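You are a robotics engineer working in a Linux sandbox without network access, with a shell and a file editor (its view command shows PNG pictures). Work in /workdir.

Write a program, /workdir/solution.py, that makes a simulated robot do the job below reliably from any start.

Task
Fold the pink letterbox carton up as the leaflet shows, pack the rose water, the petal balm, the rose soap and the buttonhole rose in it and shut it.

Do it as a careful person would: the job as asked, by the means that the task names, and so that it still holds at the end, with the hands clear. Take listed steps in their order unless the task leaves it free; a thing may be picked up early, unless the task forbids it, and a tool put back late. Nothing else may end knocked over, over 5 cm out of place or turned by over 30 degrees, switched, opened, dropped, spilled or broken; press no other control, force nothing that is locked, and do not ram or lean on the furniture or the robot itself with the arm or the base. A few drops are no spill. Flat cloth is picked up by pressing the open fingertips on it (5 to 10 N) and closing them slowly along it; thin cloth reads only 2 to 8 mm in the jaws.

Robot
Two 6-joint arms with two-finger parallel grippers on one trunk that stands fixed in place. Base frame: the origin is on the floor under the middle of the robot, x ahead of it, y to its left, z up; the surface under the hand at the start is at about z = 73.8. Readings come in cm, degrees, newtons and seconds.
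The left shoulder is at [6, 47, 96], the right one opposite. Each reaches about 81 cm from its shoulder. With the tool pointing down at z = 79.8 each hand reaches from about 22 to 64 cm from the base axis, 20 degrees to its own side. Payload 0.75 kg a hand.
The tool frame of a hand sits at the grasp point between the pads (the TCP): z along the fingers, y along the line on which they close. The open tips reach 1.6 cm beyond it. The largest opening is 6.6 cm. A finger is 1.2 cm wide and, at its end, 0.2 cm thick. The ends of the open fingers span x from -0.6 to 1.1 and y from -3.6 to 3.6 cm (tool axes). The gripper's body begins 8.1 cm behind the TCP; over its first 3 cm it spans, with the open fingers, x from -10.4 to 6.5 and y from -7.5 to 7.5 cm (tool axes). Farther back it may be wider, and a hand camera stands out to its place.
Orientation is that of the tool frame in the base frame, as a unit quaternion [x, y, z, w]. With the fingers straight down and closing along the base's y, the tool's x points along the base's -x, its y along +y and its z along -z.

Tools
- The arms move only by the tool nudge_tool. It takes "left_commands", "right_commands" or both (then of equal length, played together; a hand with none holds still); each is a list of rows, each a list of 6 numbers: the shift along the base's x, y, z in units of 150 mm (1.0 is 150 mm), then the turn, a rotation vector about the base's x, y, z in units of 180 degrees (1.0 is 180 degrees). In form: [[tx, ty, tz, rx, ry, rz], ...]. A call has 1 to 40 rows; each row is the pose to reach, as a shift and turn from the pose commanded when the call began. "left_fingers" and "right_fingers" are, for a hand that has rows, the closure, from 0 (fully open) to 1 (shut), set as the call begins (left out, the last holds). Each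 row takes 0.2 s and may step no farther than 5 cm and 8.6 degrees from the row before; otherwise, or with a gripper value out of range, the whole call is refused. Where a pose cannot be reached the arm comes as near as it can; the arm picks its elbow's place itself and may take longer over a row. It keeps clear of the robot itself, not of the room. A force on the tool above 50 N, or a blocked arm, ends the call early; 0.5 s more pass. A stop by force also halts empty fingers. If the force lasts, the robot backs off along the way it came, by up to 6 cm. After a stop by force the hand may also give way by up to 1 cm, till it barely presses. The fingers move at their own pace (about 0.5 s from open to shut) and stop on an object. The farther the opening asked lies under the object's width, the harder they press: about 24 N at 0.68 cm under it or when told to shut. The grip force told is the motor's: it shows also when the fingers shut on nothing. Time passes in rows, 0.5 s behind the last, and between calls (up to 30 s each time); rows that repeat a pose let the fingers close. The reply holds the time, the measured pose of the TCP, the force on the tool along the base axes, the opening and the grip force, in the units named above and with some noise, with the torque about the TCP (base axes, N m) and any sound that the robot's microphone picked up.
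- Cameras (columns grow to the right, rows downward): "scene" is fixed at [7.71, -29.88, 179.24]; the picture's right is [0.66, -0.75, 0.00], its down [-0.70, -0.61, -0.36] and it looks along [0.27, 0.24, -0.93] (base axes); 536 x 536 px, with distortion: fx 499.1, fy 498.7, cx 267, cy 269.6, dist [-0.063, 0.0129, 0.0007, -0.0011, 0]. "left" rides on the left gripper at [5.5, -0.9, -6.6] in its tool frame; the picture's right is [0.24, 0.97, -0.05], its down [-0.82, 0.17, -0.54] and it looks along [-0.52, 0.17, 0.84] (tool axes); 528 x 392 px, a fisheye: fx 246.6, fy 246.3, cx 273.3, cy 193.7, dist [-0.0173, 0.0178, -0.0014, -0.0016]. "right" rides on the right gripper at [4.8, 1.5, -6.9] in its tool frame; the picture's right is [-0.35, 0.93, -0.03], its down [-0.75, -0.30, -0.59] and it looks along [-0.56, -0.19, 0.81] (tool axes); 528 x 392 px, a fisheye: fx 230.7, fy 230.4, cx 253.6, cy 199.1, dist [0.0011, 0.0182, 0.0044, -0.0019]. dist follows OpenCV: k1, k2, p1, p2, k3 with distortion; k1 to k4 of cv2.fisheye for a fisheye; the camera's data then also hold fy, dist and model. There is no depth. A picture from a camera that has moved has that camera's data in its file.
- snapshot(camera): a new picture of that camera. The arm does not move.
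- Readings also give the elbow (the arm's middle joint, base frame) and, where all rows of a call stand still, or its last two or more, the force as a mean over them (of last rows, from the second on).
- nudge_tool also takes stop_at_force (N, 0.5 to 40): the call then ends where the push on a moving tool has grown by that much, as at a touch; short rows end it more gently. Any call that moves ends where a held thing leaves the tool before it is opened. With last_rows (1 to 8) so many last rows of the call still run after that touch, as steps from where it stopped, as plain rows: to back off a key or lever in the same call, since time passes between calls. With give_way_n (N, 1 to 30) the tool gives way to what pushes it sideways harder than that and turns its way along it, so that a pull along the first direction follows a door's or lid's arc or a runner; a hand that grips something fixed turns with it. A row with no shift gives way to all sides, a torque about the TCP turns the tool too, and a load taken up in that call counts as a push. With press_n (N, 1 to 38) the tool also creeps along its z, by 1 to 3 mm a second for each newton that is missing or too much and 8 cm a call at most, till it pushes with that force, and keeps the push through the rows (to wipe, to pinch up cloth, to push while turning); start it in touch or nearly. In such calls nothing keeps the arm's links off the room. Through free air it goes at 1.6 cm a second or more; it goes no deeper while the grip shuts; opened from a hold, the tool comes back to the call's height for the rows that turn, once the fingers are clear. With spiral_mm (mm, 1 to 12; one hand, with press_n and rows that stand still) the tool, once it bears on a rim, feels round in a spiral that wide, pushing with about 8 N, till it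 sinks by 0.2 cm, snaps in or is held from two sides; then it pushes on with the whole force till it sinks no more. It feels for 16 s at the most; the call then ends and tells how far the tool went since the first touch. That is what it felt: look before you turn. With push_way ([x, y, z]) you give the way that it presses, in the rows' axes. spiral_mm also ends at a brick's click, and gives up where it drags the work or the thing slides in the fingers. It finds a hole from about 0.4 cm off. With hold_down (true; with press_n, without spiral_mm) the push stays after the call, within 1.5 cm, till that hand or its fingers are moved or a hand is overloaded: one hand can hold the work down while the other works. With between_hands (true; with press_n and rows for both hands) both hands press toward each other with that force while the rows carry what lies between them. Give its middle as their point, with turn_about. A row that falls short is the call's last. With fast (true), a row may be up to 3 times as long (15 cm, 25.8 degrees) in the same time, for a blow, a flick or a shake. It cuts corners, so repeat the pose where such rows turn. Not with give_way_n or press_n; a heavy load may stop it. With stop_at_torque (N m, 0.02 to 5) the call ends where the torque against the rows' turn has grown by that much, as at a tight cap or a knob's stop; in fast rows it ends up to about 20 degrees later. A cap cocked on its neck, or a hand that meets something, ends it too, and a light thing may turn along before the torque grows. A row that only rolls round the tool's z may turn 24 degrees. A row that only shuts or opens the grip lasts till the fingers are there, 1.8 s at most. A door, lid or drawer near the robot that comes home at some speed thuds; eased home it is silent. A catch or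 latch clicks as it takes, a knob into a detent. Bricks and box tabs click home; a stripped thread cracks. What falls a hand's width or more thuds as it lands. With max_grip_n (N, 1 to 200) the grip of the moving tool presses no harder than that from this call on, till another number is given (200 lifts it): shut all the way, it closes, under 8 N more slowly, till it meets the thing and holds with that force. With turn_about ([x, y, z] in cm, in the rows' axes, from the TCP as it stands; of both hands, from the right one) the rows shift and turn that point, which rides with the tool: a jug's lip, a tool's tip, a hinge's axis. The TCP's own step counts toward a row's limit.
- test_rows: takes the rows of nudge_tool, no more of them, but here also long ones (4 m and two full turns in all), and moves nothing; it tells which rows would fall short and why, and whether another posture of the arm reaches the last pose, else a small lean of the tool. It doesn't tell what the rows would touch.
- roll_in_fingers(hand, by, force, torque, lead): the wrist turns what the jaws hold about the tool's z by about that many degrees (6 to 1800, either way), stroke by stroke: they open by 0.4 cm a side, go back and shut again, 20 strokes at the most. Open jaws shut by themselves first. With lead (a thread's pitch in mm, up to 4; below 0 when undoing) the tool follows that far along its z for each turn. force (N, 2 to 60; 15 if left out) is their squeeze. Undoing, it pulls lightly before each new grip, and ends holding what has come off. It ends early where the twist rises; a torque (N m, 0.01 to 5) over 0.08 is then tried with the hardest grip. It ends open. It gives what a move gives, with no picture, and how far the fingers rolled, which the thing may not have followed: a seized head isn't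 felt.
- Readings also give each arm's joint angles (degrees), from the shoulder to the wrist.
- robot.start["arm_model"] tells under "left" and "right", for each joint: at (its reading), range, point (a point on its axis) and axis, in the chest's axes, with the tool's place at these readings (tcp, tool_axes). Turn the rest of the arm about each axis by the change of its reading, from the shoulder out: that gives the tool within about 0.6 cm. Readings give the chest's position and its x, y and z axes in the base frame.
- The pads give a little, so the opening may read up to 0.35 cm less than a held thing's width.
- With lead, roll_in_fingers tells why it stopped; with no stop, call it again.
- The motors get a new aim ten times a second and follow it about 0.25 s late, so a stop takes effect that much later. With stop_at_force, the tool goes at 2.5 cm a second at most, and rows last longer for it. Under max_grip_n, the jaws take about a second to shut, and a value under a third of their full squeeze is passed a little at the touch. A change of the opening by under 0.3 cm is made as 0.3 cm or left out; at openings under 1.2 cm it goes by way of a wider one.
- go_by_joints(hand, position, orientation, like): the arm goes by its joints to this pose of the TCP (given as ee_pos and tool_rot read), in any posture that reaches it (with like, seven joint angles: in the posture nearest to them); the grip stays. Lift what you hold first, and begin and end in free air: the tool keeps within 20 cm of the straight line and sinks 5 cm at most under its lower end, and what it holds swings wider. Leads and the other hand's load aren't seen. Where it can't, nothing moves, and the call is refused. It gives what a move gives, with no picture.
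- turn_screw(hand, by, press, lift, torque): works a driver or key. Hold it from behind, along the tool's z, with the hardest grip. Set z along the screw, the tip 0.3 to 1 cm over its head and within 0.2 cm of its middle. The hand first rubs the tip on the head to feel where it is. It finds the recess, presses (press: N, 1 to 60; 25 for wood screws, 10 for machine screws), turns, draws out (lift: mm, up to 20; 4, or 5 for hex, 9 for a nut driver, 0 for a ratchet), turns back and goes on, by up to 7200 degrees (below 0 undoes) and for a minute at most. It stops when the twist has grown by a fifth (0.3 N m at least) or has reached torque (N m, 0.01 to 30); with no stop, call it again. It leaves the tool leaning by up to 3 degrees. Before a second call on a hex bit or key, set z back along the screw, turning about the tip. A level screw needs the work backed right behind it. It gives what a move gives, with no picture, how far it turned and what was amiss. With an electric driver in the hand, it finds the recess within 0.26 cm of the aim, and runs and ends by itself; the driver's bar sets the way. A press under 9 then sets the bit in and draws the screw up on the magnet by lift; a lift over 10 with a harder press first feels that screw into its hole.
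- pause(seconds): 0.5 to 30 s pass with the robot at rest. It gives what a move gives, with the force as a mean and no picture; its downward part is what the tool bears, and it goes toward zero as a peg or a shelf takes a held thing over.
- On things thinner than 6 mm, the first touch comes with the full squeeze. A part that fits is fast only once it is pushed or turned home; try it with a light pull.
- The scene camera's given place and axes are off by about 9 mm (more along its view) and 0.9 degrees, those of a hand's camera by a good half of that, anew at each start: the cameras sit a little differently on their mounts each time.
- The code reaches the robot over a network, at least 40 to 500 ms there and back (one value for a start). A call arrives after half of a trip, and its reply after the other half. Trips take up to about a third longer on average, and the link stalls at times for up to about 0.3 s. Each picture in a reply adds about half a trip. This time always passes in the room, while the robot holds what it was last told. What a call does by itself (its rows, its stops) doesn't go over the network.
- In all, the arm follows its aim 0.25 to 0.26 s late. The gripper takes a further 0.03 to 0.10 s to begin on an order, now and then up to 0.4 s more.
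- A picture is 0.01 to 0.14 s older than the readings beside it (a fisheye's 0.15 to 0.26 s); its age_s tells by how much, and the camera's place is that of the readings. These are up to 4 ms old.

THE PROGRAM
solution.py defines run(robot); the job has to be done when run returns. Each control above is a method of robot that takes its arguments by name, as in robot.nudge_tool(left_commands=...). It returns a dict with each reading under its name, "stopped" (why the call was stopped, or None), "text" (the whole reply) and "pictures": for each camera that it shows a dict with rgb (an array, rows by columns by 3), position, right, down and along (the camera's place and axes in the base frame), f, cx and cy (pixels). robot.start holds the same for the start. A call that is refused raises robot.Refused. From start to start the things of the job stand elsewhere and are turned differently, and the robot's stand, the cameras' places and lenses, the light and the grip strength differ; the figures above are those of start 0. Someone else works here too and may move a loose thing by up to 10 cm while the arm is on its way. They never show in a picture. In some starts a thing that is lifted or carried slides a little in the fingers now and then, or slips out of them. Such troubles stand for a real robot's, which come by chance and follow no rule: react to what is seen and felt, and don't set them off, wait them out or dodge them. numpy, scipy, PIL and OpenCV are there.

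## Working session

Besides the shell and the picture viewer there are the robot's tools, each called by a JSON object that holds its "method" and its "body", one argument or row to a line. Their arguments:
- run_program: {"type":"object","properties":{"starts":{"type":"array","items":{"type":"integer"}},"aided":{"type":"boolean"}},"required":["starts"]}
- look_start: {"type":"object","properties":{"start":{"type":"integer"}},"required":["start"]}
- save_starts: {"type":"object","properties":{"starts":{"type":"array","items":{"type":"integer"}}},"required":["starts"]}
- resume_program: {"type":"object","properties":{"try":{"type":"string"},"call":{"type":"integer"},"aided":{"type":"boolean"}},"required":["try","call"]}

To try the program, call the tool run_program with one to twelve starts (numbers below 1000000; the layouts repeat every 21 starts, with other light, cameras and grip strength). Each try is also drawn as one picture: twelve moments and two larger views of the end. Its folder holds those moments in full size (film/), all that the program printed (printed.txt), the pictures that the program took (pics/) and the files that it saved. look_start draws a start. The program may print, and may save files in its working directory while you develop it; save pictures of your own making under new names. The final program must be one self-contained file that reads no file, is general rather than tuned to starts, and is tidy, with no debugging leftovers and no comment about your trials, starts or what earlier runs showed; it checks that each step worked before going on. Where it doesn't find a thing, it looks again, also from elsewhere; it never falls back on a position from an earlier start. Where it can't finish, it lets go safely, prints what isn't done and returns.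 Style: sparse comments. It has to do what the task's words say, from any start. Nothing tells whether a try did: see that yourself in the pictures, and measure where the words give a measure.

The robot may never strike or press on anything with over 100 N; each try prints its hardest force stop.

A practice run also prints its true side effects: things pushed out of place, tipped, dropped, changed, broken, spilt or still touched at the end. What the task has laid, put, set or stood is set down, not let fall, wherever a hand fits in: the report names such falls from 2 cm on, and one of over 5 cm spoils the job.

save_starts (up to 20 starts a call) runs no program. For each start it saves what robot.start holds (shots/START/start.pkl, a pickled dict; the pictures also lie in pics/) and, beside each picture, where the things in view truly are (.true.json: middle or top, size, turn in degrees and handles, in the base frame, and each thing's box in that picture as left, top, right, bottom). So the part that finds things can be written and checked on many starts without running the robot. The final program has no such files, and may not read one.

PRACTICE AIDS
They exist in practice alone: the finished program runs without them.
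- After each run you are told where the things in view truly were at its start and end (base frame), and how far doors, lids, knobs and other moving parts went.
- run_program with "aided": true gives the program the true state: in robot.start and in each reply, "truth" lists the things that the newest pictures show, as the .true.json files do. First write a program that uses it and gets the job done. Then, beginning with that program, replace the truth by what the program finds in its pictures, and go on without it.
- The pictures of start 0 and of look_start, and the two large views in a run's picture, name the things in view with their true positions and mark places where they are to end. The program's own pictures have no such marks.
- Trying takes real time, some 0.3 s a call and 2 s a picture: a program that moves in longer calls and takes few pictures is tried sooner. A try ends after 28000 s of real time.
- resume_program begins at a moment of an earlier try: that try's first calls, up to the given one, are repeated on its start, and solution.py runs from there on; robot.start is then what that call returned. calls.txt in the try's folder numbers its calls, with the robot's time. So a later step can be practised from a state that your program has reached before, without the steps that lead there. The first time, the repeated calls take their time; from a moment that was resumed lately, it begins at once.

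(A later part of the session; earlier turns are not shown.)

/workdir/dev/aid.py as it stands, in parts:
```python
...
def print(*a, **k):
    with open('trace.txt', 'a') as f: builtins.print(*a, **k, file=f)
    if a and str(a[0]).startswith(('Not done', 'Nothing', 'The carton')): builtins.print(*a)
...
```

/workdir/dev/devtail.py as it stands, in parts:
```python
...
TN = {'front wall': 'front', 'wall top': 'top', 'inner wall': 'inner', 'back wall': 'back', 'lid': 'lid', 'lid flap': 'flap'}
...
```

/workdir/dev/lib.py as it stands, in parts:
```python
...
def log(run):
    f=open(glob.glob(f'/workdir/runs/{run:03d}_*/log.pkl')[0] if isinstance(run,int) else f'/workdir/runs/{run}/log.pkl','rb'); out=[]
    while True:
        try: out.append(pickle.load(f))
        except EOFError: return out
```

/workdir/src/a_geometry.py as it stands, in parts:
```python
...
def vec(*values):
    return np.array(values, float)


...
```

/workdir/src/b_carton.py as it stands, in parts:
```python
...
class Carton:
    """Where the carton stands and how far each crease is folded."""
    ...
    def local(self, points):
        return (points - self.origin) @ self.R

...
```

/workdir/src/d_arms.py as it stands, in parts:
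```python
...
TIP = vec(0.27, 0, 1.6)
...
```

View /workdir/runs/077_start0/film.png

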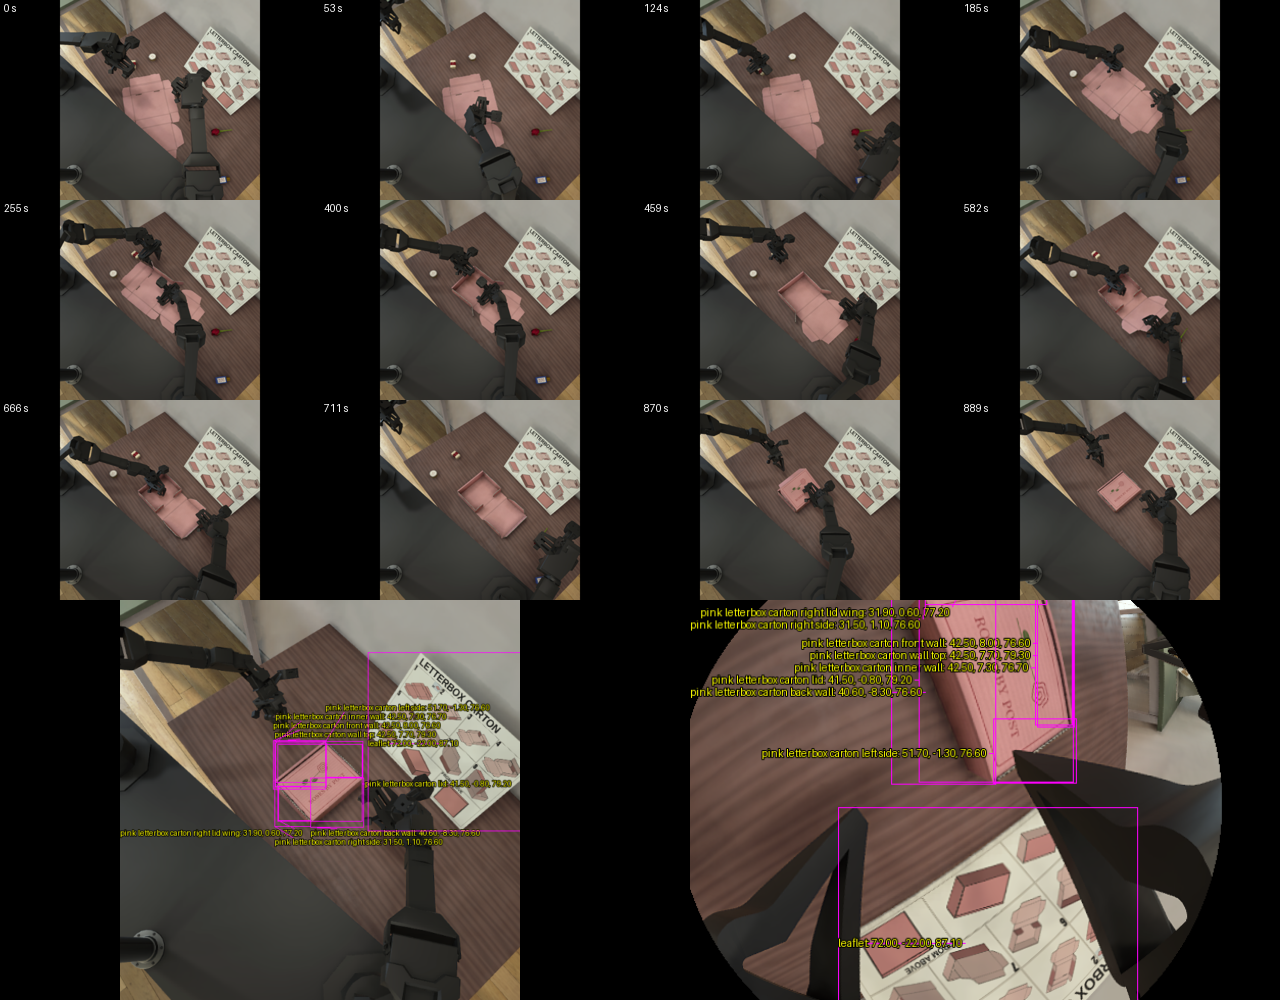

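```bash
cd /workdir && cat dev/lib.py dev/util.py dev/devtail.py
```

```text
import glob as _g
for _f in sorted(_g.glob('/workdir/src/*.py')): exec(compile(open(_f).read(),_f,'exec'))
from util import loadpic,truths,start,save,grid,lastrun,pickle,json,glob,os
def overlay(view,carton,scale=1,col=(0,255,0)):
    im=cv2.resize(view.rgb.astype(np.uint8),None,fx=scale,fy=scale,interpolation=cv2.INTER_CUBIC)
    for p in (view.project(carton.edges()[0])+0.5)*scale-0.5:
        if abs(p).max()<5000: cv2.circle(im,(int(round(p[0])),int(round(p[1]))),0 if scale==1 else 1,col,-1)
    return im
exec(open('/workdir/dev/devtail.py').read())

def log(run):
    f=open(glob.glob(f'/workdir/runs/{run:03d}_*/log.pkl')[0] if isinstance(run,int) else f'/workdir/runs/{run}/log.pkl','rb'); out=[]
    while True:
        try: out.append(pickle.load(f))
        except EOFError: return out
import numpy as np, cv2, json, pickle, glob, os
from scipy.spatial.transform import Rotation as Rot
np.set_printoptions(precision=2, suppress=True, linewidth=170)
def loadpic(path):
    d=json.load(open(path[:-4]+'.json'))
    for k in('position','right','down','along','dist'): d[k]=np.array(d[k],float)
    d['rgb']=cv2.imread(path)[:,:,::-1].copy()
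    return d
def proj(pic,P):
    R=np.array([pic['right'],pic['down'],pic['along']])
    c=(P-pic['position'])@R.T
    d=pic['dist']
    if pic['model']=='fisheye':
        r=np.hypot(c[...,0],c[...,1])+1e-9; t=np.arctan2(r,c[...,2]); t2=t*t
        s=t*(1+t2*(d[0]+t2*(d[1]+t2*(d[2]+t2*d[3]))))/r
        x,y=c[...,0]*s,c[...,1]*s
    else:
        a,b=c[...,0]/c[...,2],c[...,1]/c[...,2]; r2=a*a+b*b
        k=1+r2*(d[0]+r2*(d[1]+r2*d[4]))
        x=a*k+2*d[2]*a*b+d[3]*(r2+2*a*a); y=b*k+d[2]*(r2+2*b*b)+2*d[3]*a*b
    return np.stack([pic['f']*x+pic['cx'],pic['fy']*y+pic['cy']],-1)
def truths(i):
    T={}
    for c in ['scene','left','right']:
        for t in json.load(open(f'/workdir/shots/{i}/pics/000_{c}.true.json'))['things']: T[t['name']]=t
    return T
def start(i): return pickle.load(open(f'/workdir/shots/{i}/start.pkl','rb'))
def save(name,rgb): cv2.imwrite('/workdir/v/'+name+'.png',np.ascontiguousarray(rgb[:,:,::-1]))
def grid(ims,n):
    h=max(i.shape[0] for i in ims); w=max(i.shape[1] for i in ims)
    ims=[np.pad(i,((0,h-i.shape[0]),(0,w-i.shape[1]),(0,0))) for i in ims]
    while len(ims)%n: ims.append(np.zeros_like(ims[0]))
    return np.vstack([np.hstack(ims[k:k+n]) for k in range(0,len(ims),n)])
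def lastrun(k=-1): return sorted(glob.glob('/workdir/runs/*'),key=lambda s:int(os.path.basename(s).split('_')[0]))[k]
import pickle, os, time, glob
np.set_printoptions(precision=2, suppress=True, linewidth=170)
DEV = {'n': 0, 'T': {}}
_call = Rig.call
def _note(r):
    for t in r.get('truth', []) or []:
        DEV['T'][t['name'].replace('pink letterbox carton', '').strip() or 'carton'] = dict(t, n=DEV['n'])
def _devcall(self, name, **kw):
    r = _call(self, name, **kw)
    DEV['n'] += 1; _note(r)
    if 'left_ee_pos' in r: DEV['last'] = {k: v for k, v in r.items() if k not in ('truth', 'pictures')}
    if 'left_ee_pos' in r: pickle.dump((DEV['n'], name, DEV['last'], {h: (a.sent, a.aim, a.pose) for h, a in self.arms.items()}, {k: v for k, v in DEV['T'].items() if v['n'] == DEV['n']}), open('log.pkl', 'ab'))
    extra = {k: r[k] for k in r if not k.endswith(('ee_pos','tool_rot','ft_force','moment','opening','finger_force','joint angles','elbow',"tool's z of",'chest position','chest axes')) and 'mean' not in k and k not in ('stopped', 'text', 'time_s', 'truth', 'pictures', 'taken', 'stops so far')}
    extra.update({k: r[k] for k in r if 'short' in k})
    if extra: print('  !!', DEV['n'], str(extra)[:150])
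    if r['stopped'] and 'limit' in r['stopped'] and not DEV.get('lenient'): print('STOP', tr()); raise SystemExit
    return r
Rig.call = _devcall
TN = {'front wall': 'front', 'wall top': 'top', 'inner wall': 'inner', 'back wall': 'back', 'lid': 'lid', 'lid flap': 'flap'}
for _w, _s in (('right', '+'), ('left', '-')):
    TN.update({_w + ' side': 'side' + _s, _w + ' front ear': 'front ear' + _s, _w + ' back ear': 'back ear' + _s, _w + ' lid wing': 'wing' + _s})
def true_angles():
    T = DEV['T']; ang = {TN[k]: t['now'] for k, t in T.items() if k in TN}
    n = max(t['n'] for k, t in T.items() if k in TN); fresh = {TN[k]: t for k, t in T.items() if k in TN and t['n'] == n}
    if not ('back' in fresh and 'lid' in fresh):
        ct = T['carton']; c = Carton(vec(*ct['centre']) - HALF * UP, ct['yaw'])
        pts = [(y, c.local(vec(*fresh[k]['pivot']))[1:]) for k, y in (('lid', 0), ('flap', 15.25), ('wing+', 7.6), ('wing-', 7.6)) if k in fresh]
        def miss(x):
            r = [(x[i] - ang[k]) * (1 if k in fresh else 0.004) for i, k in enumerate(('back', 'lid'))]
            for y, p in pts: r += [8.15 + 5.3 * cos(x[0]) + y * cos(x.sum()) - p[0], HALF + 5.3 * sin(x[0]) + y * sin(x.sum()) - p[1]]
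            return r
        ang['back'], ang['lid'] = least_squares(miss, [ang['back'], ang['lid'] + 5]).x
        T['back wall']['now'], T['lid']['now'] = ang['back'], ang['lid']
    return ang
def tr(*names):
    T = DEV['T']
    if 'carton' not in T: return ''
    true_angles(); c = T['carton']; old = DEV.setdefault('shown', {}); out = []
    for k, t in sorted(T.items()):
        if k in TN and (abs(t['now'] - old.get(k, 0)) > 1.5 or TN[k] in names or names == ('all',)):
            old[k] = t['now']; out.append(f"{TN[k].replace('front ear', 'fe').replace('back ear', 'be')}={t['now']:.0f}")
    return f"[{DEV['n']}] c{c['centre'][0]},{c['centre'][1]} y{c['yaw']:.0f} " + (f"tilt{c['tilt']} " if c['tilt'] else '') + ' '.join(out)
def checkpoint(name, *state):
    rig = state[0]; robot, rig.robot = rig.robot, None
    def pack(o):
        if isinstance(o, dict): return {k: pack(v) for k, v in o.items()}
        if isinstance(o, (list, tuple)): return type(o)(pack(v) for v in o)
        if type(o).__name__ in globals() and hasattr(o, '__dict__'): return {'__cls': type(o).__name__, **pack(o.__dict__)}
        return o
    pickle.dump(pack((DEV, state)), open(f'ck_{name}.pkl', 'wb')); rig.robot = robot
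    DEV.pop('cal', None)
    print('CHECKPOINT', name, 'call', DEV['n'])
def unpack(o):
    if isinstance(o, dict):
        d = {k: unpack(v) for k, v in o.items() if k != '__cls'}
        if '__cls' not in o: return d
        c = globals()[o['__cls']]; x = c.__new__(c); x.__dict__.update(d); return x
    if isinstance(o, (list, tuple)): return type(o)(unpack(v) for v in o)
    return o
def restore(robot, run, name):
    d, state = unpack(pickle.load(open(glob.glob(f'/workdir/runs/{run:03d}_*/ck_{name}.pkl')[0], 'rb')))
    DEV.update(d); state[0].robot = robot
    for a in state[0].arms.values(): a.__dict__.setdefault('sag', vec(0, 1.45, 0.4, 0, 0, 0))
    if robot is not None: DEV.pop('cal', None); _note(robot.start)
    return state
def st(rig, c, h, *names):
    a = rig.arms[h]
    print(f"{h[0]} tip{c.local(a.tip()).round(1)} e{((a.pose[0] - a.aim[0]) @ c.R).round(1)} F{(vec(*DEV['last'][h + '_ft_force']) @ c.R).round(0)} o{a.opening}", tr(*names))
def true_carton(c0=None):
    """Truth, moved into the calibrated frame."""
    T = DEV['T']; t = T['carton']
    def pose():
        yaw = t['yaw']; ang = true_angles(); m = Carton((*t['centre'][:2], 0), yaw, ang)
        A, B = [m.origin[:2]], [t['centre'][:2]]
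        piv = {'front': (0, -8.15), 'back': (0, 8.15), 'side+': (10.15, 0), 'side-': (-10.15, 0), 'lid': (0, 13.45), 'flap': (0, 28.7), 'top': (0, -13.5), 'inner': (0, -14.2)}
        for k, v in T.items():
            if TN.get(k) in piv and v['n'] == t['n'] and (TN[k] in ('front', 'back', 'side+', 'side-') or abs(v['pivot'][2] - t['centre'][2]) < 0.5):
                A.append(m.on(TN[k], *piv[TN[k]])[:2]); B.append(v['pivot'][:2])
        A, B = np.array(A), np.array(B); a, b = A - A.mean(0), B - B.mean(0)
        d = np.clip(np.degrees((a[:, 0] * b[:, 1] - a[:, 1] * b[:, 0]).sum() / ((a * a).sum() + 30)), -.5, .5)
        return np.r_[B.mean(0) + rot(UP, d)[:2, :2] @ a[0], 0], yaw + d
    o, yaw = pose()
    if 'ref' not in DEV: DEV['ref'] = (c0.origin - o, wrap(c0.yaw - yaw))
    return Carton(o + DEV['ref'][0], yaw + DEV['ref'][1], true_angles())
_send = Rig.send
def _devsend(self, wanted, **kw):
    for h, poses in wanted.items():
        q = np.array([joints(h, *p) for p in poses]); far = max(stretch(h, *p) for p in poses)
        jump = abs(np.diff(q, axis=0)).max() if len(q) > 1 else 0
        if far > 59.4 or q[:, 4].min() < 12 or q[:, 4].max() > 124 or abs(q[:, 5]).max() > 172 or jump > 40 or q[:, 1].max() > 69.5:
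            print(f'  LIMIT {DEV["n"] + 1} {h} reach {far:.1f} lo {q.min(0).round()} hi {q.max(0).round()}')
    why = _send(self, wanted, **kw)
    if why: print('  WHY', DEV['n'], why[:110])
    if why and 'left the' not in why and not DEV.get('lenient'): raise SystemExit
    return why
Rig.send = _devsend
class Dummy:
    """Stands in for the robot in dry runs."""
    start = {}
    def __getattr__(self, name):
        return lambda **kw: {'stopped': None}
_picture = Rig.picture
Rig.picture = lambda self, camera: self.scene if isinstance(self.robot, Dummy) else _picture(self, camera)
```

```bash
cd /workdir
cat src/d_arms.py; cat src/a_geometry.py | sed -n 1,90p
```

```text
# ---------------------------------------------------------------- the arms

STIFFNESS = vec(147, 265, 300, 75, 117, 40)
TIP = vec(0.27, 0, 1.6)


def tip_at(point, R, side=0.0, push=(0, 0, 0)):
    """Waypoint that puts the fingertips' middle, or a point that far to its side, on a point."""
    return point - R @ (TIP + side * Y), R, vec(*push)


class Arm:
    """One arm: its calibration and the state of the friction compensation. Poses are true poses of the TCP."""

    def __init__(self, hand, reply):
        self.hand = hand
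        self.offsets, self.shift, self.mount = np.zeros(6), np.zeros(3), np.zeros(6)
        self.band = vec(0.16, 1.25, 0.45, 0.15, 0.25, 0.35)
        self.sag = vec(0, 1.45, 0.4, 0, 0, 0)
        self.force = np.zeros(3)
        self.going, self.bias = np.zeros(6), np.zeros(6)
        self.read(reply)
        self.sent = (self.raw[0], DOWN if np.linalg.norm(turn_of(self.raw[1] @ DOWN.T)) < 5 else self.raw[1])
        self.aim = self.pose

    def read(self, reply):
        self.raw = vec(*reply[self.hand + '_ee_pos']), Rotation.from_quat(reply[self.hand + '_tool_rot']).as_matrix()
        self.q = joints(self.hand, *self.raw)
        self.opening, self.load = reply[self.hand + '_opening'], reply[self.hand + '_ft_force'][2]

    @property
    def pose(self):
        _, _, p, R = arm_chain(self.hand, self.q + self.offsets)
        return p + self.shift, R

    def joints_for(self, pose):
        return joints(self.hand, pose[0] - self.shift, pose[1]) - self.offsets

    def give(self, q, force):
        """How far the joints yield when the fingertips push with a force."""
        at = arm_chain(self.hand, q)[2]
        levers = np.array([arm_chain(self.hand, q + 0.1 * e)[2] - at for e in np.eye(6)]) / np.radians(0.1) / 100
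        return np.degrees(levers @ force / STIFFNESS)

    def command(self, pose, force):
        """The pose to send so that the soft, sticky joints go on to the given one and push there with the force."""
        q = self.joints_for(pose)
        self.going = np.clip(self.going + wrap(q - self.joints_for(self.aim)) / 0.12, -1, 1)
        self.aim, self.force = pose, force
        lead = self.band * self.going - self.sag + self.bias + (self.give(q, force) if force.any() else 0)
        return arm_chain(self.hand, q + lead)[2:]

    def route(self, goal, height):
        """Poses that rise to a height, cross over while the wrist turns within its range, and come down on the goal."""
        self.bias = np.zeros(6)
        ends = [(np.r_[p[:2], max(p[2], height)], R) for p, R in (self.aim, goal[:2])]
        a, b = (self.joints_for(pose) for pose in ends)
        poses = ends[:1]
        for t in np.linspace(0, 1, 2 + int(abs(b - a).max() / 24))[1:-1]:
            p, q = ends[0][0] + (ends[1][0] - ends[0][0]) * t, a + (b - a) * t
            for _ in range(4):
                R = arm_chain(self.hand, q + self.offsets)[3]
                q[:3] = (q[:3] + self.joints_for((p, R))[:3]) / 2
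            poses.append((p, R))
        return poses + [ends[1], goal]

    def tip(self, side=0.0):
        p, R = self.pose
        return p + R @ (TIP + side * Y)

    def true_view(self, view):
        """The hand camera's picture with its calibrated place."""
        (p0, R0), (p, R) = self.raw, self.pose
        return view.moved(p + R @ self.mount[:3] - p0, turn_of(R @ turn(self.mount[3:]) @ R0.T), p0)


class Rig:
    """Moves the arms and takes pictures."""

    def __init__(self, robot):
        self.robot = robot
        self.arms = {hand: Arm(hand, robot.start) for hand in HANDS}
        self.scene, self.heard = None, ''

    def call(self, name, **arguments):
        reply = getattr(self.robot, name)(**arguments)
        self.heard += str(reply.get('heard', ''))
        if 'left_ee_pos' in reply:
            for arm in self.arms.values():
                arm.read(reply)
        return reply

    def go(self, hand, pose):
        """Go by the joints, which also makes the commanded pose known again."""
        arm = self.arms[hand]
        q = arm.joints_for(pose)
        p, R = arm_chain(hand, q)[2:]
        posture = np.insert(q * [-SIDE[hand], 1, 1, -SIDE[hand], 1, -SIDE[hand]], 2, 0)
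        self.call('go_by_joints', hand=hand, position=p.tolist(), orientation=Rotation.from_matrix(R).as_quat().tolist(), like=posture.tolist())
        arm.sent, arm.aim, arm.bias, arm.going, arm.force = (p, R), pose, np.zeros(6), np.zeros(6), np.zeros(3)

    def picture(self, camera):
        return View(self.call('snapshot', camera=camera)['pictures'][camera])

    def view(self, camera):
        """A new picture, with the camera in its calibrated place."""
        view = self.picture(camera)
        if camera in HANDS:
            return self.arms[camera].true_view(view)
        view.p, view.R = self.scene.p, self.scene.R
        return view

    def move(self, paths, step=2.5, rest=0, fingers=None, **options):
        """Take the hands along their waypoints (place, axes and perhaps a push), together; tells why it was stopped, if it was."""
        paths = {hand: path if isinstance(path, list) else [path] for hand, path in paths.items()}
        wanted = {hand: [] for hand in paths}
        for k in range(max(map(len, paths.values())) + rest):
            legs = {hand: ((*self.arms[hand].aim, self.arms[hand].force), (*path[min(k, len(path) - 1)], np.zeros(3)))
                    for hand, path in paths.items()}
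            n = max(1, *(int(np.ceil(max(np.linalg.norm(b[0] - a[0]) / step, np.linalg.norm(turn_of(b[1] @ a[1].T)) / 6,
                                         np.linalg.norm(b[2] - a[2]) / 7))) for a, b in legs.values()))
            for hand, (a, b) in legs.items():
                wanted[hand] += [self.arms[hand].command(between(a, b, t), a[2] + (b[2] - a[2]) * t) for t in np.arange(1, n + 1) / n]
        for hand, closure in (fingers or {}).items():
            options[hand + '_fingers'] = float(closure)
        return self.send(wanted, **options)

    def send(self, wanted, **options):
        rows = {hand: [self.arms[hand].sent] for hand in wanted}
        for poses in zip(*wanted.values()):
            legs = {hand: (rows[hand][-1], within_reach(hand, pose)) for hand, pose in zip(wanted, poses)}
            n = max(1, *(int(np.ceil(max(np.linalg.norm(b[0] - a[0]) / 4.8, np.linalg.norm(turn_of(b[1] @ a[1].T)) / 8.2)))
                         for a, b in legs.values()))
            for hand, (a, b) in legs.items():
                rows[hand] += [between(a, b, (i + 1) / n) for i in range(n)]
        done, total = 0, len(rows[hand]) - 1
        while done < total:
            n = min(40, total - done)
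            while any(np.linalg.norm(turn_of(R @ r[done][1].T)) > 100 for r in rows.values() for _, R in r[done:done + n + 1]):
                n -= 1
            for hand, r in rows.items():
                p0, R0 = r[done]
                options[hand + '_commands'] = [np.r_[(p - p0) / 15, turn_of(R @ R0.T) / 180].tolist() for p, R in r[done + 1:done + n + 1]]
                self.arms[hand].sent = r[done + n]
            reply = self.call('nudge_tool', **options)
            short = re.search(r'\(row (\d+): (.*?); short by ([\d.]+) cm', ' '.join(str(v) for k, v in reply.items() if 'out of reach' in k))
            if reply['stopped'] or short:
                for hand, r in rows.items():
                    arm = self.arms[hand]
                    arm.sent, arm.aim, arm.bias, arm.going = arm.raw, arm.pose, np.zeros(6), np.zeros(6)
                    if not reply['stopped']:
                        a, b = r[done + int(short[1]) - 1], r[done + int(short[1])]
                        missing = float(short[3]) * any(k.startswith(hand + ' hand out') for k in reply)
                        arm.sent = between(b, a, min(1, missing / (np.linalg.norm(b[0] - a[0]) + 1e-6)))
                return reply['stopped'] or short[2]
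            done += n
        return None

    def settle(self, *hands, within=0.2, tries=3, most=3.0):
        """Correct the commands until the hands stand where they were aimed; tells whether they do."""
        for attempt in range(tries + 1):
            off = [self.arms[h] for h in hands if np.linalg.norm(self.arms[h].pose[0] - self.arms[h].aim[0]) > within]
            if not off or attempt == tries:
                return not off
            for arm in off:
                error = wrap(arm.joints_for((arm.aim[0], arm.pose[1]) if attempt else arm.aim) - arm.q)
                arm.going = np.where(abs(error) > 0.1, np.sign(error), arm.going)
                arm.bias = np.clip(arm.bias + 0.9 * error, -most, most)
            self.move({arm.hand: arm.aim for arm in off})


def within_reach(hand, pose, reach=REACH):
    p, R = pose
    wrist = p - 19.97 * R[:, 2] - shoulder(hand)
    return p - wrist * max(0.0, 1 - reach / np.linalg.norm(wrist)), R


"""Folds the letterbox carton, packs the four gifts in it and shuts it."""
import re

import cv2
import numpy as np
from scipy.optimize import least_squares
from scipy.spatial.transform import Rotation

HANDS = ('left', 'right')
SIDE = {'left': 1, 'right': -1}
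REACH = 59.2
OPEN = 6.6


class Missed(Exception):
    """An attempt at a step went wrong."""


class Failed(Exception):
    """The job cannot be finished."""


# ---------------------------------------------------------------- geometry

def vec(*values):
    return np.array(values, float)


X, Y, UP = np.eye(3)


def unit(v):
    v = np.asarray(v, float)
    return v / np.linalg.norm(v)


def sin(deg):
    return np.sin(np.radians(deg))


def cos(deg):
    return np.cos(np.radians(deg))


def wrap(deg):
    return (deg + 180) % 360 - 180


def heading(v):
    return np.degrees(np.arctan2(v[1], v[0]))


def rot(axis, deg):
    x, y, z = axis
    K = np.array([[0, -z, y], [z, 0, -x], [-y, x, 0]]) / np.sqrt(x * x + y * y + z * z)
    return np.eye(3) + sin(deg) * K + (1 - cos(deg)) * K @ K


def turn(rotvec):
    return Rotation.from_rotvec(rotvec, degrees=True).as_matrix()


def turn_of(R):
    return Rotation.from_matrix(R).as_rotvec(degrees=True)


def frame(z, x):
    z = unit(z)
    x = unit(x - z * (x @ z))
    return np.column_stack([x, np.cross(z, x), z])


def lean(way, deg):
    """Direction that points down, tipped by deg toward a level way."""
    return unit([way[0], way[1], 0]) * sin(deg) - UP * cos(deg)


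def between(a, b, t):
    return a[0] + (b[0] - a[0]) * t, turn(turn_of(b[1] @ a[1].T) * t) @ a[1]


DOWN = frame(-UP, -X)


def shoulder(hand):
    return vec(6, 47 * SIDE[hand], 96)


def stretch(hand, p, R):
    return np.linalg.norm(p - 19.97 * R[:, 2] - shoulder(hand))
```

```bash
cd /workdir/dev && cat > show.py <<'E'
import sys
from lib import *
run,a,b=sys.argv[1],int(sys.argv[2]),int(sys.argv[3]); hands=sys.argv[4:] or ['left']
T={}
for n,name,last,arms,t in log(run):
    T.update(t)
    if a<=n<=b:
        ct=T['carton']; ref=pickle.load(open(sorted(glob.glob(f"/workdir/runs/{run}/ck_*.pkl") or glob.glob(f"/workdir/runs/077_{run.split('_')[1]}/ck_*.pkl"))[0],'rb'))[0]['ref']
        c=Carton(vec(*ct['centre'][:2],0)+ref[0],ct['yaw'])
        s=f'{n} {name[:5]}'
        for h in hands:
            sent,aim,pose=arms[h]
            z=pose[1][:,2]@c.R
            s+=f" | {h[0]} tip{c.local(pose[0]+pose[1]@TIP).round(1)} e{((pose[0]-aim[0])@c.R).round(1)} tilt{np.degrees(np.arcsin(z[1])):.0f} F{(vec(*last[h+'_ft_force'])@c.R).round(0)} o{last[h+'_opening']} g{last[h+'_finger_force']}"
        print(s, f"t{ct['tilt']}", ' '.join(f"{TN[k]}={v['now']:.0f}" for k,v in t.items() if TN.get(k) in os.environ.get('K','front top inner').split()), (last['stopped'] or '')[:0]+('STOP' if last['stopped'] else ''))
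E
grep -n "TIP" ../src/a_geometry.py ../src/d_arms.py | head -3; python3 show.py 077_start1 164 170; python3 show.py 077_start1 178 184;  python3 show.py 077_start1 198 202; python3 show.py 077_start13 156 160; python3 show.py 077_start13 174 178;  python3 show.py 077_start0 186 191; python3 show.py 077_start4 177 182
```

```text
../src/d_arms.py:4:TIP = vec(0.27, 0, 1.6)
../src/d_arms.py:9:    return point - R @ (TIP + side * Y), R, vec(*push)
../src/d_arms.py:69:        return p + R @ (TIP + side * Y)
164 nudge | l tip[ -0.2 -18.5   5.5] e[-0.2 -0.   0.1] tilt20 F[-1.  1.  3.] o5.61 g0.0 t0 front=36 top=24 inner=5 
165 nudge | l tip[-0.2 -6.8  4. ] e[-0.2  0.1  0.3] tilt12 F[ 5. -7.  8.] o5.64 g0.8 t0 front=82 top=86 inner=26 
166 nudge | l tip[-0.1 -6.8  2.2] e[-0.1 -0.2 -0.3] tilt6 F[ 5. -6.  5.] o4.26 g0.6 t0 front=89 top=96 inner=43 
167 nudge | l tip[-0.1 -6.9  1.8] e[-0.  -0.1  0.2] tilt2 F[  7. -10.  13.] o2.84 g3.2 t0 front=89 top=97 inner=55 
168 nudge | l tip[-0.1 -7.4  2.2] e[-0.   0.2  0.4] tilt1 F[-6.  7. -3.] o1.53 g27.9 t2 front=89 top=77 inner=92 
169 nudge | l tip[-0.1 -7.5  1.6] e[0.  0.2 0.6] tilt1 F[ 1.  0. 23.] o1.61 g7.1 t0 front=89 top=76 inner=94 
170 nudge | l tip[-0.1 -7.5  1.6] e[-0.   0.2  0.6] tilt1 F[ 6. -6.  9.] o1.6 g6.8 t0 front=89 top=76 inner=94 
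178 nudge | l tip[ -0.1 -11.7   6.6] e[-0.1 -0.2  0.1] tilt20 F[-2.  2.  4.] o5.6 g0.0 t0 front=51 top=51 inner=53 
179 nudge | l tip[ 0.1 -7.3  3.2] e[ 0.1 -0.3 -0.4] tilt12 F[ 6. -7.  2.] o5.61 g0.6 t0 front=63 top=51 inner=53 
180 nudge | l tip[ 0.1 -7.7  2.8] e[-0.2 -0.8  0.3] tilt5 F[ 11. -17.  19.] o4.73 g28.8 t0 front=65 top=25 inner=87 
181 nudge | l tip[-0.1 -8.   2.5] e[-0.4 -0.8  0.9] tilt2 F[ 14. -21.  24.] o4.68 g27.6 t0 front=63 top=26 inner=92 
182 nudge | l tip[ 0.  -8.2  2.4] e[-0.3 -0.1  0.6] tilt1 F[-9.  7.  1.] o4.68 g27.5 t0 front=62 top=28 inner=93 
183 nudge | l tip[ 0.6 -8.4  0.3] e[ 0.3 -0.4 -0.7] tilt-1 F[ 0. -0.  2.] o4.31 g2.2 t0 front=60 top=46 inner=53 STOP
184 nudge | l tip[ 0.7 -8.5  0.4] e[ 0. -0.  0.] tilt-1 F[ 2. -3. -4.] o4.0 g5.2 t0 front=61 top=45 inner=54 
198 nudge | l tip[ -0.  -11.8   7. ] e[ 0.  -0.   0.2] tilt20 F[-0.  1.  3.] o5.61 g0.2 t0 front=50 top=45 inner=53 
199 nudge | l tip[-0.1 -6.1  6.1] e[-0.3  0.7  2.4] tilt14 F[ 13. -11.  28.] o5.59 g0.1 t0 front=83 top=51 inner=53 
200 nudge | l tip[-0.2 -6.1  5.7] e[-0.5  0.7  3.3] tilt8 F[ 18. -17.  37.] o4.27 g2.8 t0 front=90 top=51 inner=53 
201 nudge | l tip[-0.1 -6.7  5.6] e[-0.9  0.5  3.9] tilt4 F[-3.  2.  3.] o3.01 g1.8 t0 front=90 top=51 inner=53 STOP
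202 nudge | l tip[-0.2 -6.7  5.6] e[-0.  0.  0.] tilt4 F[-4.  1. -4.] o3.0 g1.0 t0 front=90 top=51 inner=53 
156 nudge | l tip[ -0.2 -18.5   5.7] e[-0.2 -0.1  0.2] tilt20 F[-0. -0.  4.] o5.63 g0.1 t0 inner=8 top=18 front=38 
157 nudge | l tip[-0.1 -7.   3.5] e[-0.1 -0.1 -0.1] tilt12 F[ 5. -5.  5.] o5.65 g0.9 t0 inner=21 top=94 front=87 
158 nudge | l tip[ 0.  -6.8  2.3] e[ 0.  -0.1 -0.2] tilt6 F[ 6. -5.  7.] o4.18 g0.2 t0 inner=40 top=97 front=88 
159 nudge | l tip[ 0.1 -6.8  1.5] e[ 0.1 -0.1 -0.2] tilt2 F[-1.  0.  4.] o3.02 g1.0 t0 inner=55 top=97 front=89 STOP
160 nudge | l tip[ 0.  -6.8  1.6] e[-0.   0.   0.1] tilt2 F[ 3. -2.  1.] o3.06 g2.8 t0 inner=55 top=97 front=89 
174 nudge | l tip[-0.5 -7.5  5.9] e[-0.1  0.   0.3] tilt20 F[-1.  0.  6.] o5.6 g0.1 t0 inner=40 top=82 front=37 
175 nudge | l tip[-0.7 -7.4  5.2] e[-1.4 -1.1  1.6] tilt12 F[  7. -17.  23.] o5.72 g3.0 t0 inner=28 top=96 front=32 
176 nudge | l tip[-0.8 -7.8  4.8] e[-1.4 -1.7  2.3] tilt6 F[ 18. -26.  35.] o4.52 g8.3 t0 inner=24 top=99 front=33 
177 nudge | l tip[-0.6 -8.4  4.9] e[-1.8 -2.   3.3] tilt5 F[-5.  3.  3.] o3.49 g0.0 t0 inner=36 top=88 front=33 STOP
178 nudge | l tip[-0.6 -8.3  5. ] e[-0.   0.1  0.1] tilt5 F[-2. -0. -2.] o3.49 g0.3 t0 inner=36 top=87 front=34 
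186 nudge | l tip[  0.1 -18.6   5.7] e[ 0.  -0.4  0.1] tilt20 F[-0.  1.  3.] o5.59 g0.1 t0 front=38 top=26 inner=3 
187 nudge | l tip[-0.1 -7.   3.6] e[-0.1 -0.  -0. ] tilt12 F[ 5. -5.  6.] o5.62 g0.0 t0 front=88 top=97 inner=16 
188 nudge | l tip[ 0.3 -6.8  2.2] e[ 0.2 -0.  -0.3] tilt6 F[ 6. -4.  5.] o4.27 g0.7 t0 front=88 top=97 inner=40 
189 nudge | l tip[ 0.3 -6.8  1.3] e[ 0.3  0.1 -0.4] tilt2 F[ 6. -5.  4.] o3.02 g2.0 t0 front=89 top=97 inner=56 
190 nudge | l tip[ 0.3 -7.9  1.4] e[ 0.3 -0.1 -0.4] tilt-0 F[-8.  9. -9.] o0.86 g13.2 t0 front=90 top=70 inner=110 
191 nudge | l tip[ 0.4 -7.9  0.4] e[ 0.4 -0.1 -0.6] tilt-0 F[-1.  2. 13.] o0.86 g13.7 t0 front=90 top=81 inner=100 
177 nudge | l tip[  0.  -18.3   5.9] e[-0.   0.   0.2] tilt20 F[-3.  1.  3.] o5.6 g0.0 t0 inner=5 top=24 front=38 
178 nudge | l tip[-0.  -7.   3.7] e[-0.1 -0.   0.1] tilt12 F[ 6. -4.  4.] o5.66 g1.4 t0 inner=32 top=83 front=87 
179 nudge | l tip[ 0.2 -6.8  2.3] e[ 0.2 -0.  -0.2] tilt6 F[ 7. -6.  6.] o4.17 g0.4 t0 inner=44 top=94 front=88 
180 nudge | l tip[ 0.2 -6.9  1.5] e[ 0.2  0.  -0.1] tilt2 F[ 9. -6.  6.] o3.0 g1.4 t0 inner=56 top=96 front=89 
181 nudge | l tip[ 0.2 -7.3  1.8] e[ 0.2  0.5 -0. ] tilt1 F[-10.  10.  -7.] o2.04 g32.1 t1 inner=75 top=88 front=89 
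182 nudge | l tip[ 0.2 -7.3  1.4] e[0.2 0.4 0.4] tilt1 F[-2.  5. 21.] o2.1 g6.8 t0 inner=77 top=87 front=89 
```

```bash
cd /workdir/dev && K=x python3 show.py 077_start13 158 167 right | cut -c1-150; python3 show.py 077_start13 160 163 left; python3 - <<'E'
from lib import *
L=log('077_start13')
for n,name,last,arms,t in L:
    if n==159: print(last['text'][:300]); print(last['stopped'])
E
K=x python3 show.py 077_start6 60 63 left right; K=x python3 show.py 077_start6 67 70 left right; K=x python3 show.py 077_start0 49 55 left
```

```text
158 nudge | r tip[-0.   6.3  0.6] e[-0.1 -0.1  0. ] tilt-35 F[-4. -2. 28.] o6.59 g0.3 t0  
159 nudge | r tip[-0.   6.4  0.7] e[-0.1 -0.1  0.1] tilt-35 F[1. 1. 4.] o6.59 g0.5 t0  STOP
160 nudge | r tip[-0.1  6.3  0.7] e[-0.2 -0.1  0.1] tilt-36 F[0. 1. 4.] o6.59 g0.1 t0  
161 nudge | r tip[-0.1  6.3  0.7] e[-0.2 -0.1  0.1] tilt-36 F[-2. -2.  2.] o6.59 g0.4 t0  
162 nudge | r tip[-0.   6.9  1.8] e[ 0.1 -0.9  1.2] tilt-37 F[ 1. -5.  8.] o6.57 g0.0 t26  
163 go_by | r tip[-0.5  8.   1.7] e[-0.3 -0.5  1.1] tilt-36 F[-1. -2.  2.] o6.59 g0.0 t26  
164 nudge | r tip[-2.9  5.7  7. ] e[-2.3 -2.3  5.2] tilt-42 F[ 0. -1. -5.] o6.59 g0.0 t26  
165 nudge | r tip[-3.   5.7  7.1] e[-2.3 -2.3  5.3] tilt-42 F[-0.  0. -6.] o6.59 g0.1 t26  
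166 nudge | r tip[-3.1  7.  16.6] e[-2.4 -2.3  5. ] tilt-41 F[ 0.  0. -5.] o6.59 g0.0 t26  
167 go_by | r tip[-0.6  9.4 12.2] e[-0.1  0.   0.7] tilt-36 F[-1. -2.  2.] o6.59 g0.0 t26  
160 nudge | l tip[ 0.  -6.8  1.6] e[-0.   0.   0.1] tilt2 F[ 3. -2.  1.] o3.06 g2.8 t0 inner=55 top=97 front=89 
161 nudge | l tip[-0.  -6.6  1.7] e[-0.1  0.2  0.3] tilt2 F[-3.  5. -3.] o5.08 g0.3 t0 inner=44 top=94 front=88 
162 nudge | l tip[-0.  -4.6 11.3] e[ 0.   0.9 -0.1] tilt3 F[ -1.   8. -13.] o5.38 g14.7 t26 inner=46 top=70 front=68 
163 go_by | l tip[-0.  -4.6 11.2] e[ 0.2  0.3 -0.3] tilt2 F[-6.  5.  2.] o5.29 g11.7 t26 inner=56 top=62 front=68 
time_s: 365.6
left_ee_pos: [43.48, 12.07, 77.78]
left_tool_rot: [0.015, 1.0, -0.016, 0.014]
left_ft_force: [0.6, -0.2, 3.8]
left_moment: [0.0, 0.13, 0.03]
left_opening: 3.02
left_finger_force: 1.0
left_joint angles: [42.9, 43.6, 0.0, 78.5, 0.4, 55.6, 40.9]
left_elbow: [24.29, 30.01, 113.61]
right_ee
stopped in row 2 (left hand): the held thing left the tool; the commanded pose is now the measured one
60 nudge | l tip[ 4.5 28.1  3.5] e[-0.2  0.   0. ] tilt-15 F[3. 0. 3.] o0.0 g19.6 | r tip[-11.1 -30.2  30.2] e[-0.4 -0.   0.7] tilt0 F[ 1. -1. -4.] o6.59 g0.0 t0  
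61 nudge | l tip[ 4.4 28.1  3.4] e[-0.2  0.  -0.1] tilt-15 F[ 2. -1.  3.] o0.0 g19.7 | r tip[-0.4 -8.6  3.6] e[ 0.1 -0.   0.1] tilt15 F[3. 1. 2.] o0.0 g18.8 t0  
62 nudge | l tip[ 1.2 36.2  2.2] e[0.1 0.1 0.2] tilt-15 F[ 6. -3. -6.] o0.0 g19.9 | r tip[-0.4 -0.7  2. ] e[0.1 0.  0. ] tilt15 F[ 0.  1. -5.] o0.0 g18.5 t0  
63 nudge | l tip[ 1.2 36.1 12.3] e[0.1 0.  0.3] tilt-15 F[ 1.  1. -5.] o0.0 g19.7 | r tip[ 0.9 -9.4 12.3] e[0.1 0.1 0.3] tilt10 F[ 9.  6. -0.] o0.0 g18.7 t0  
67 nudge | l tip[ 3.2 28.3  3.4] e[-0.1  0.2 -0.1] tilt-18 F[ 3. -1.  3.] o0.0 g19.6 | r tip[ 0.8 -9.5 12.3] e[0.1 0.  0.3] tilt10 F[8. 6. 0.] o0.0 g19.0 t0  
68 nudge | l tip[ 3.2 28.2  3.3] e[-0.1  0.1 -0.2] tilt-18 F[ 3. -0.  3.] o0.0 g19.5 | r tip[-0.3 -8.5  3.6] e[ 0.1 -0.   0.1] tilt15 F[2. 2. 4.] o0.0 g19.0 t0  
69 nudge | l tip[ 1.  34.3  1.9] e[ 0.1  0.1 -0.1] tilt-18 F[11. -3. -5.] o0.0 g19.9 | r tip[-0.2 -2.4  2.1] e[0.2 0.1 0.1] tilt16 F[ 1.  1. -5.] o0.0 g18.3 t0  
70 nudge | l tip[ 1.  34.4 12. ] e[0.  0.2 0. ] tilt-18 F[-1. -0. -5.] o0.0 g19.9 | r tip[  0.8 -11.3  12.4] e[0.1 0.1 0.4] tilt10 F[10.  5. -1.] o0.0 g19.3 t0  
49 nudge | l tip[  5.8 -28.8   6.8] e[ 0.  -0.1  0.2] tilt-0 F[-2. -1.  3.] o6.59 g0.0 t0  
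51 nudge | l tip[  5.8 -28.8   0.6] e[ 0.1 -0.1 -0. ] tilt-0 F[-1. -1.  4.] o6.59 g0.0 t0  
52 nudge | l tip[  5.9 -28.8   0.4] e[ 0.2 -0.1 -0.2] tilt-0 F[ 5. -0.  4.] o3.46 g8.7 t0  
53 nudge | l tip[  5.  -32.1   7.2] e[1.8 4.1 0. ] tilt-0 F[ 5.  1. -1.] o0.0 g6.8 t0  STOP
54 nudge | l tip[  4.8 -32.2   7.3] e[-0.2 -0.1  0.1] tilt-0 F[ 1.  0. -3.] o0.0 g7.5 t0  
55 nudge | l tip[  4.8 -32.1   7.3] e[-0.2 -0.   0.1] tilt0 F[-3. -1. -3.] o2.0 g0.1 t0  
```

```bash
cd /workdir && ls runs/076*/ && cat runs/076*/trace.txt runs/076*/printed.txt | cut -c1-200 | head -40; grep -n "" runs/076*/calls.txt | tail -32 | cut -c1-160
```

```text
calls.txt
film
film.png
log.pkl
pics
printed.txt
solution.py
closed vert tip [0.6 8.  0. ] carton [0.1 1.6 0. ] [-8.7, -13.6, 9.9]
open vert tip [-0.5 -8.2  0.1] carton [-0.1 -1.7  0. ] [7.9, 9.9, 1.8]
closed N20 tip [ 0.3  8.5 -0. ] carton [0.1 1.7 0. ] [-8.6, -15.8, 20.7]
closed N4 tip [-0.7 -8.   0. ] carton [-0.1 -2.   0. ] [9.4, 8.6, -1.4]
closed slow tip [0.7 8.2 0. ] carton [0.  1.1 0. ] [-9.2, -13.7, 10.6]
closed fast tip [-0.6 -8.2  0. ] carton [-0.2 -2.4  0. ] [9.1, 9.7, 2.0]
leanY30 tip [0.6 8.1 0. ] carton [0.2 2.4 0. ] [-6.1, -8.2, 10.7]
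leanY30 back tip [-0.8 -8.3  0. ] carton [-0.7 -7.4  0. ] [8.1, 7.1, 0.3]
xlean tip [0.7 8.  0. ] carton [0.2 2.  0. ] [-6.7, -9.0, 13.4]
xlean back tip [-0.8 -8.4  0. ] carton [-0.8 -7.8  0. ] [6.5, 6.6, 2.7]
diag tip [ 6.3  5.  -0. ] carton [1.6 1.3 0. ] [-10.9, -7.7, 9.9]
diag tip [-6.5 -5.2  0. ] carton [-1.9 -1.5  0. ] [9.7, 6.6, 0.7]
76:76 159.8 s nudge_tool
77:77 161.7 s nudge_tool
78:78 168.9 s nudge_tool
79:79 170.6 s nudge_tool
80:80 172.0 s nudge_tool
81:81 173.9 s nudge_tool
82:82 175.1 s nudge_tool
83:83 176.8 s nudge_tool
84:84 179.4 s nudge_tool
85:85 181.3 s nudge_tool
86:86 183.7 s nudge_tool
87:87 185.4 s nudge_tool
88:88 186.8 s nudge_tool
89:89 188.7 s nudge_tool
90:90 190.9 s nudge_tool
91:91 192.8 s nudge_tool
92:92 197.6 s nudge_tool
93:93 199.4 s nudge_tool
94:94 201.7 s nudge_tool
95:95 203.3 s nudge_tool
96:96 204.7 s nudge_tool
97:97 206.6 s nudge_tool
98:98 208.9 s nudge_tool
99:99 210.6 s nudge_tool
100:100 215.8 s nudge_tool
101:101 217.6 s nudge_tool
102:102 219.9 s nudge_tool
103:103 221.6 s nudge_tool
104:104 223.0 s nudge_tool
105:105 224.9 s nudge_tool
106:106 227.2 s nudge_tool
107:107 228.9 s nudge_toolcat: 'runs/076*/trace.txt': No such file or directory
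```

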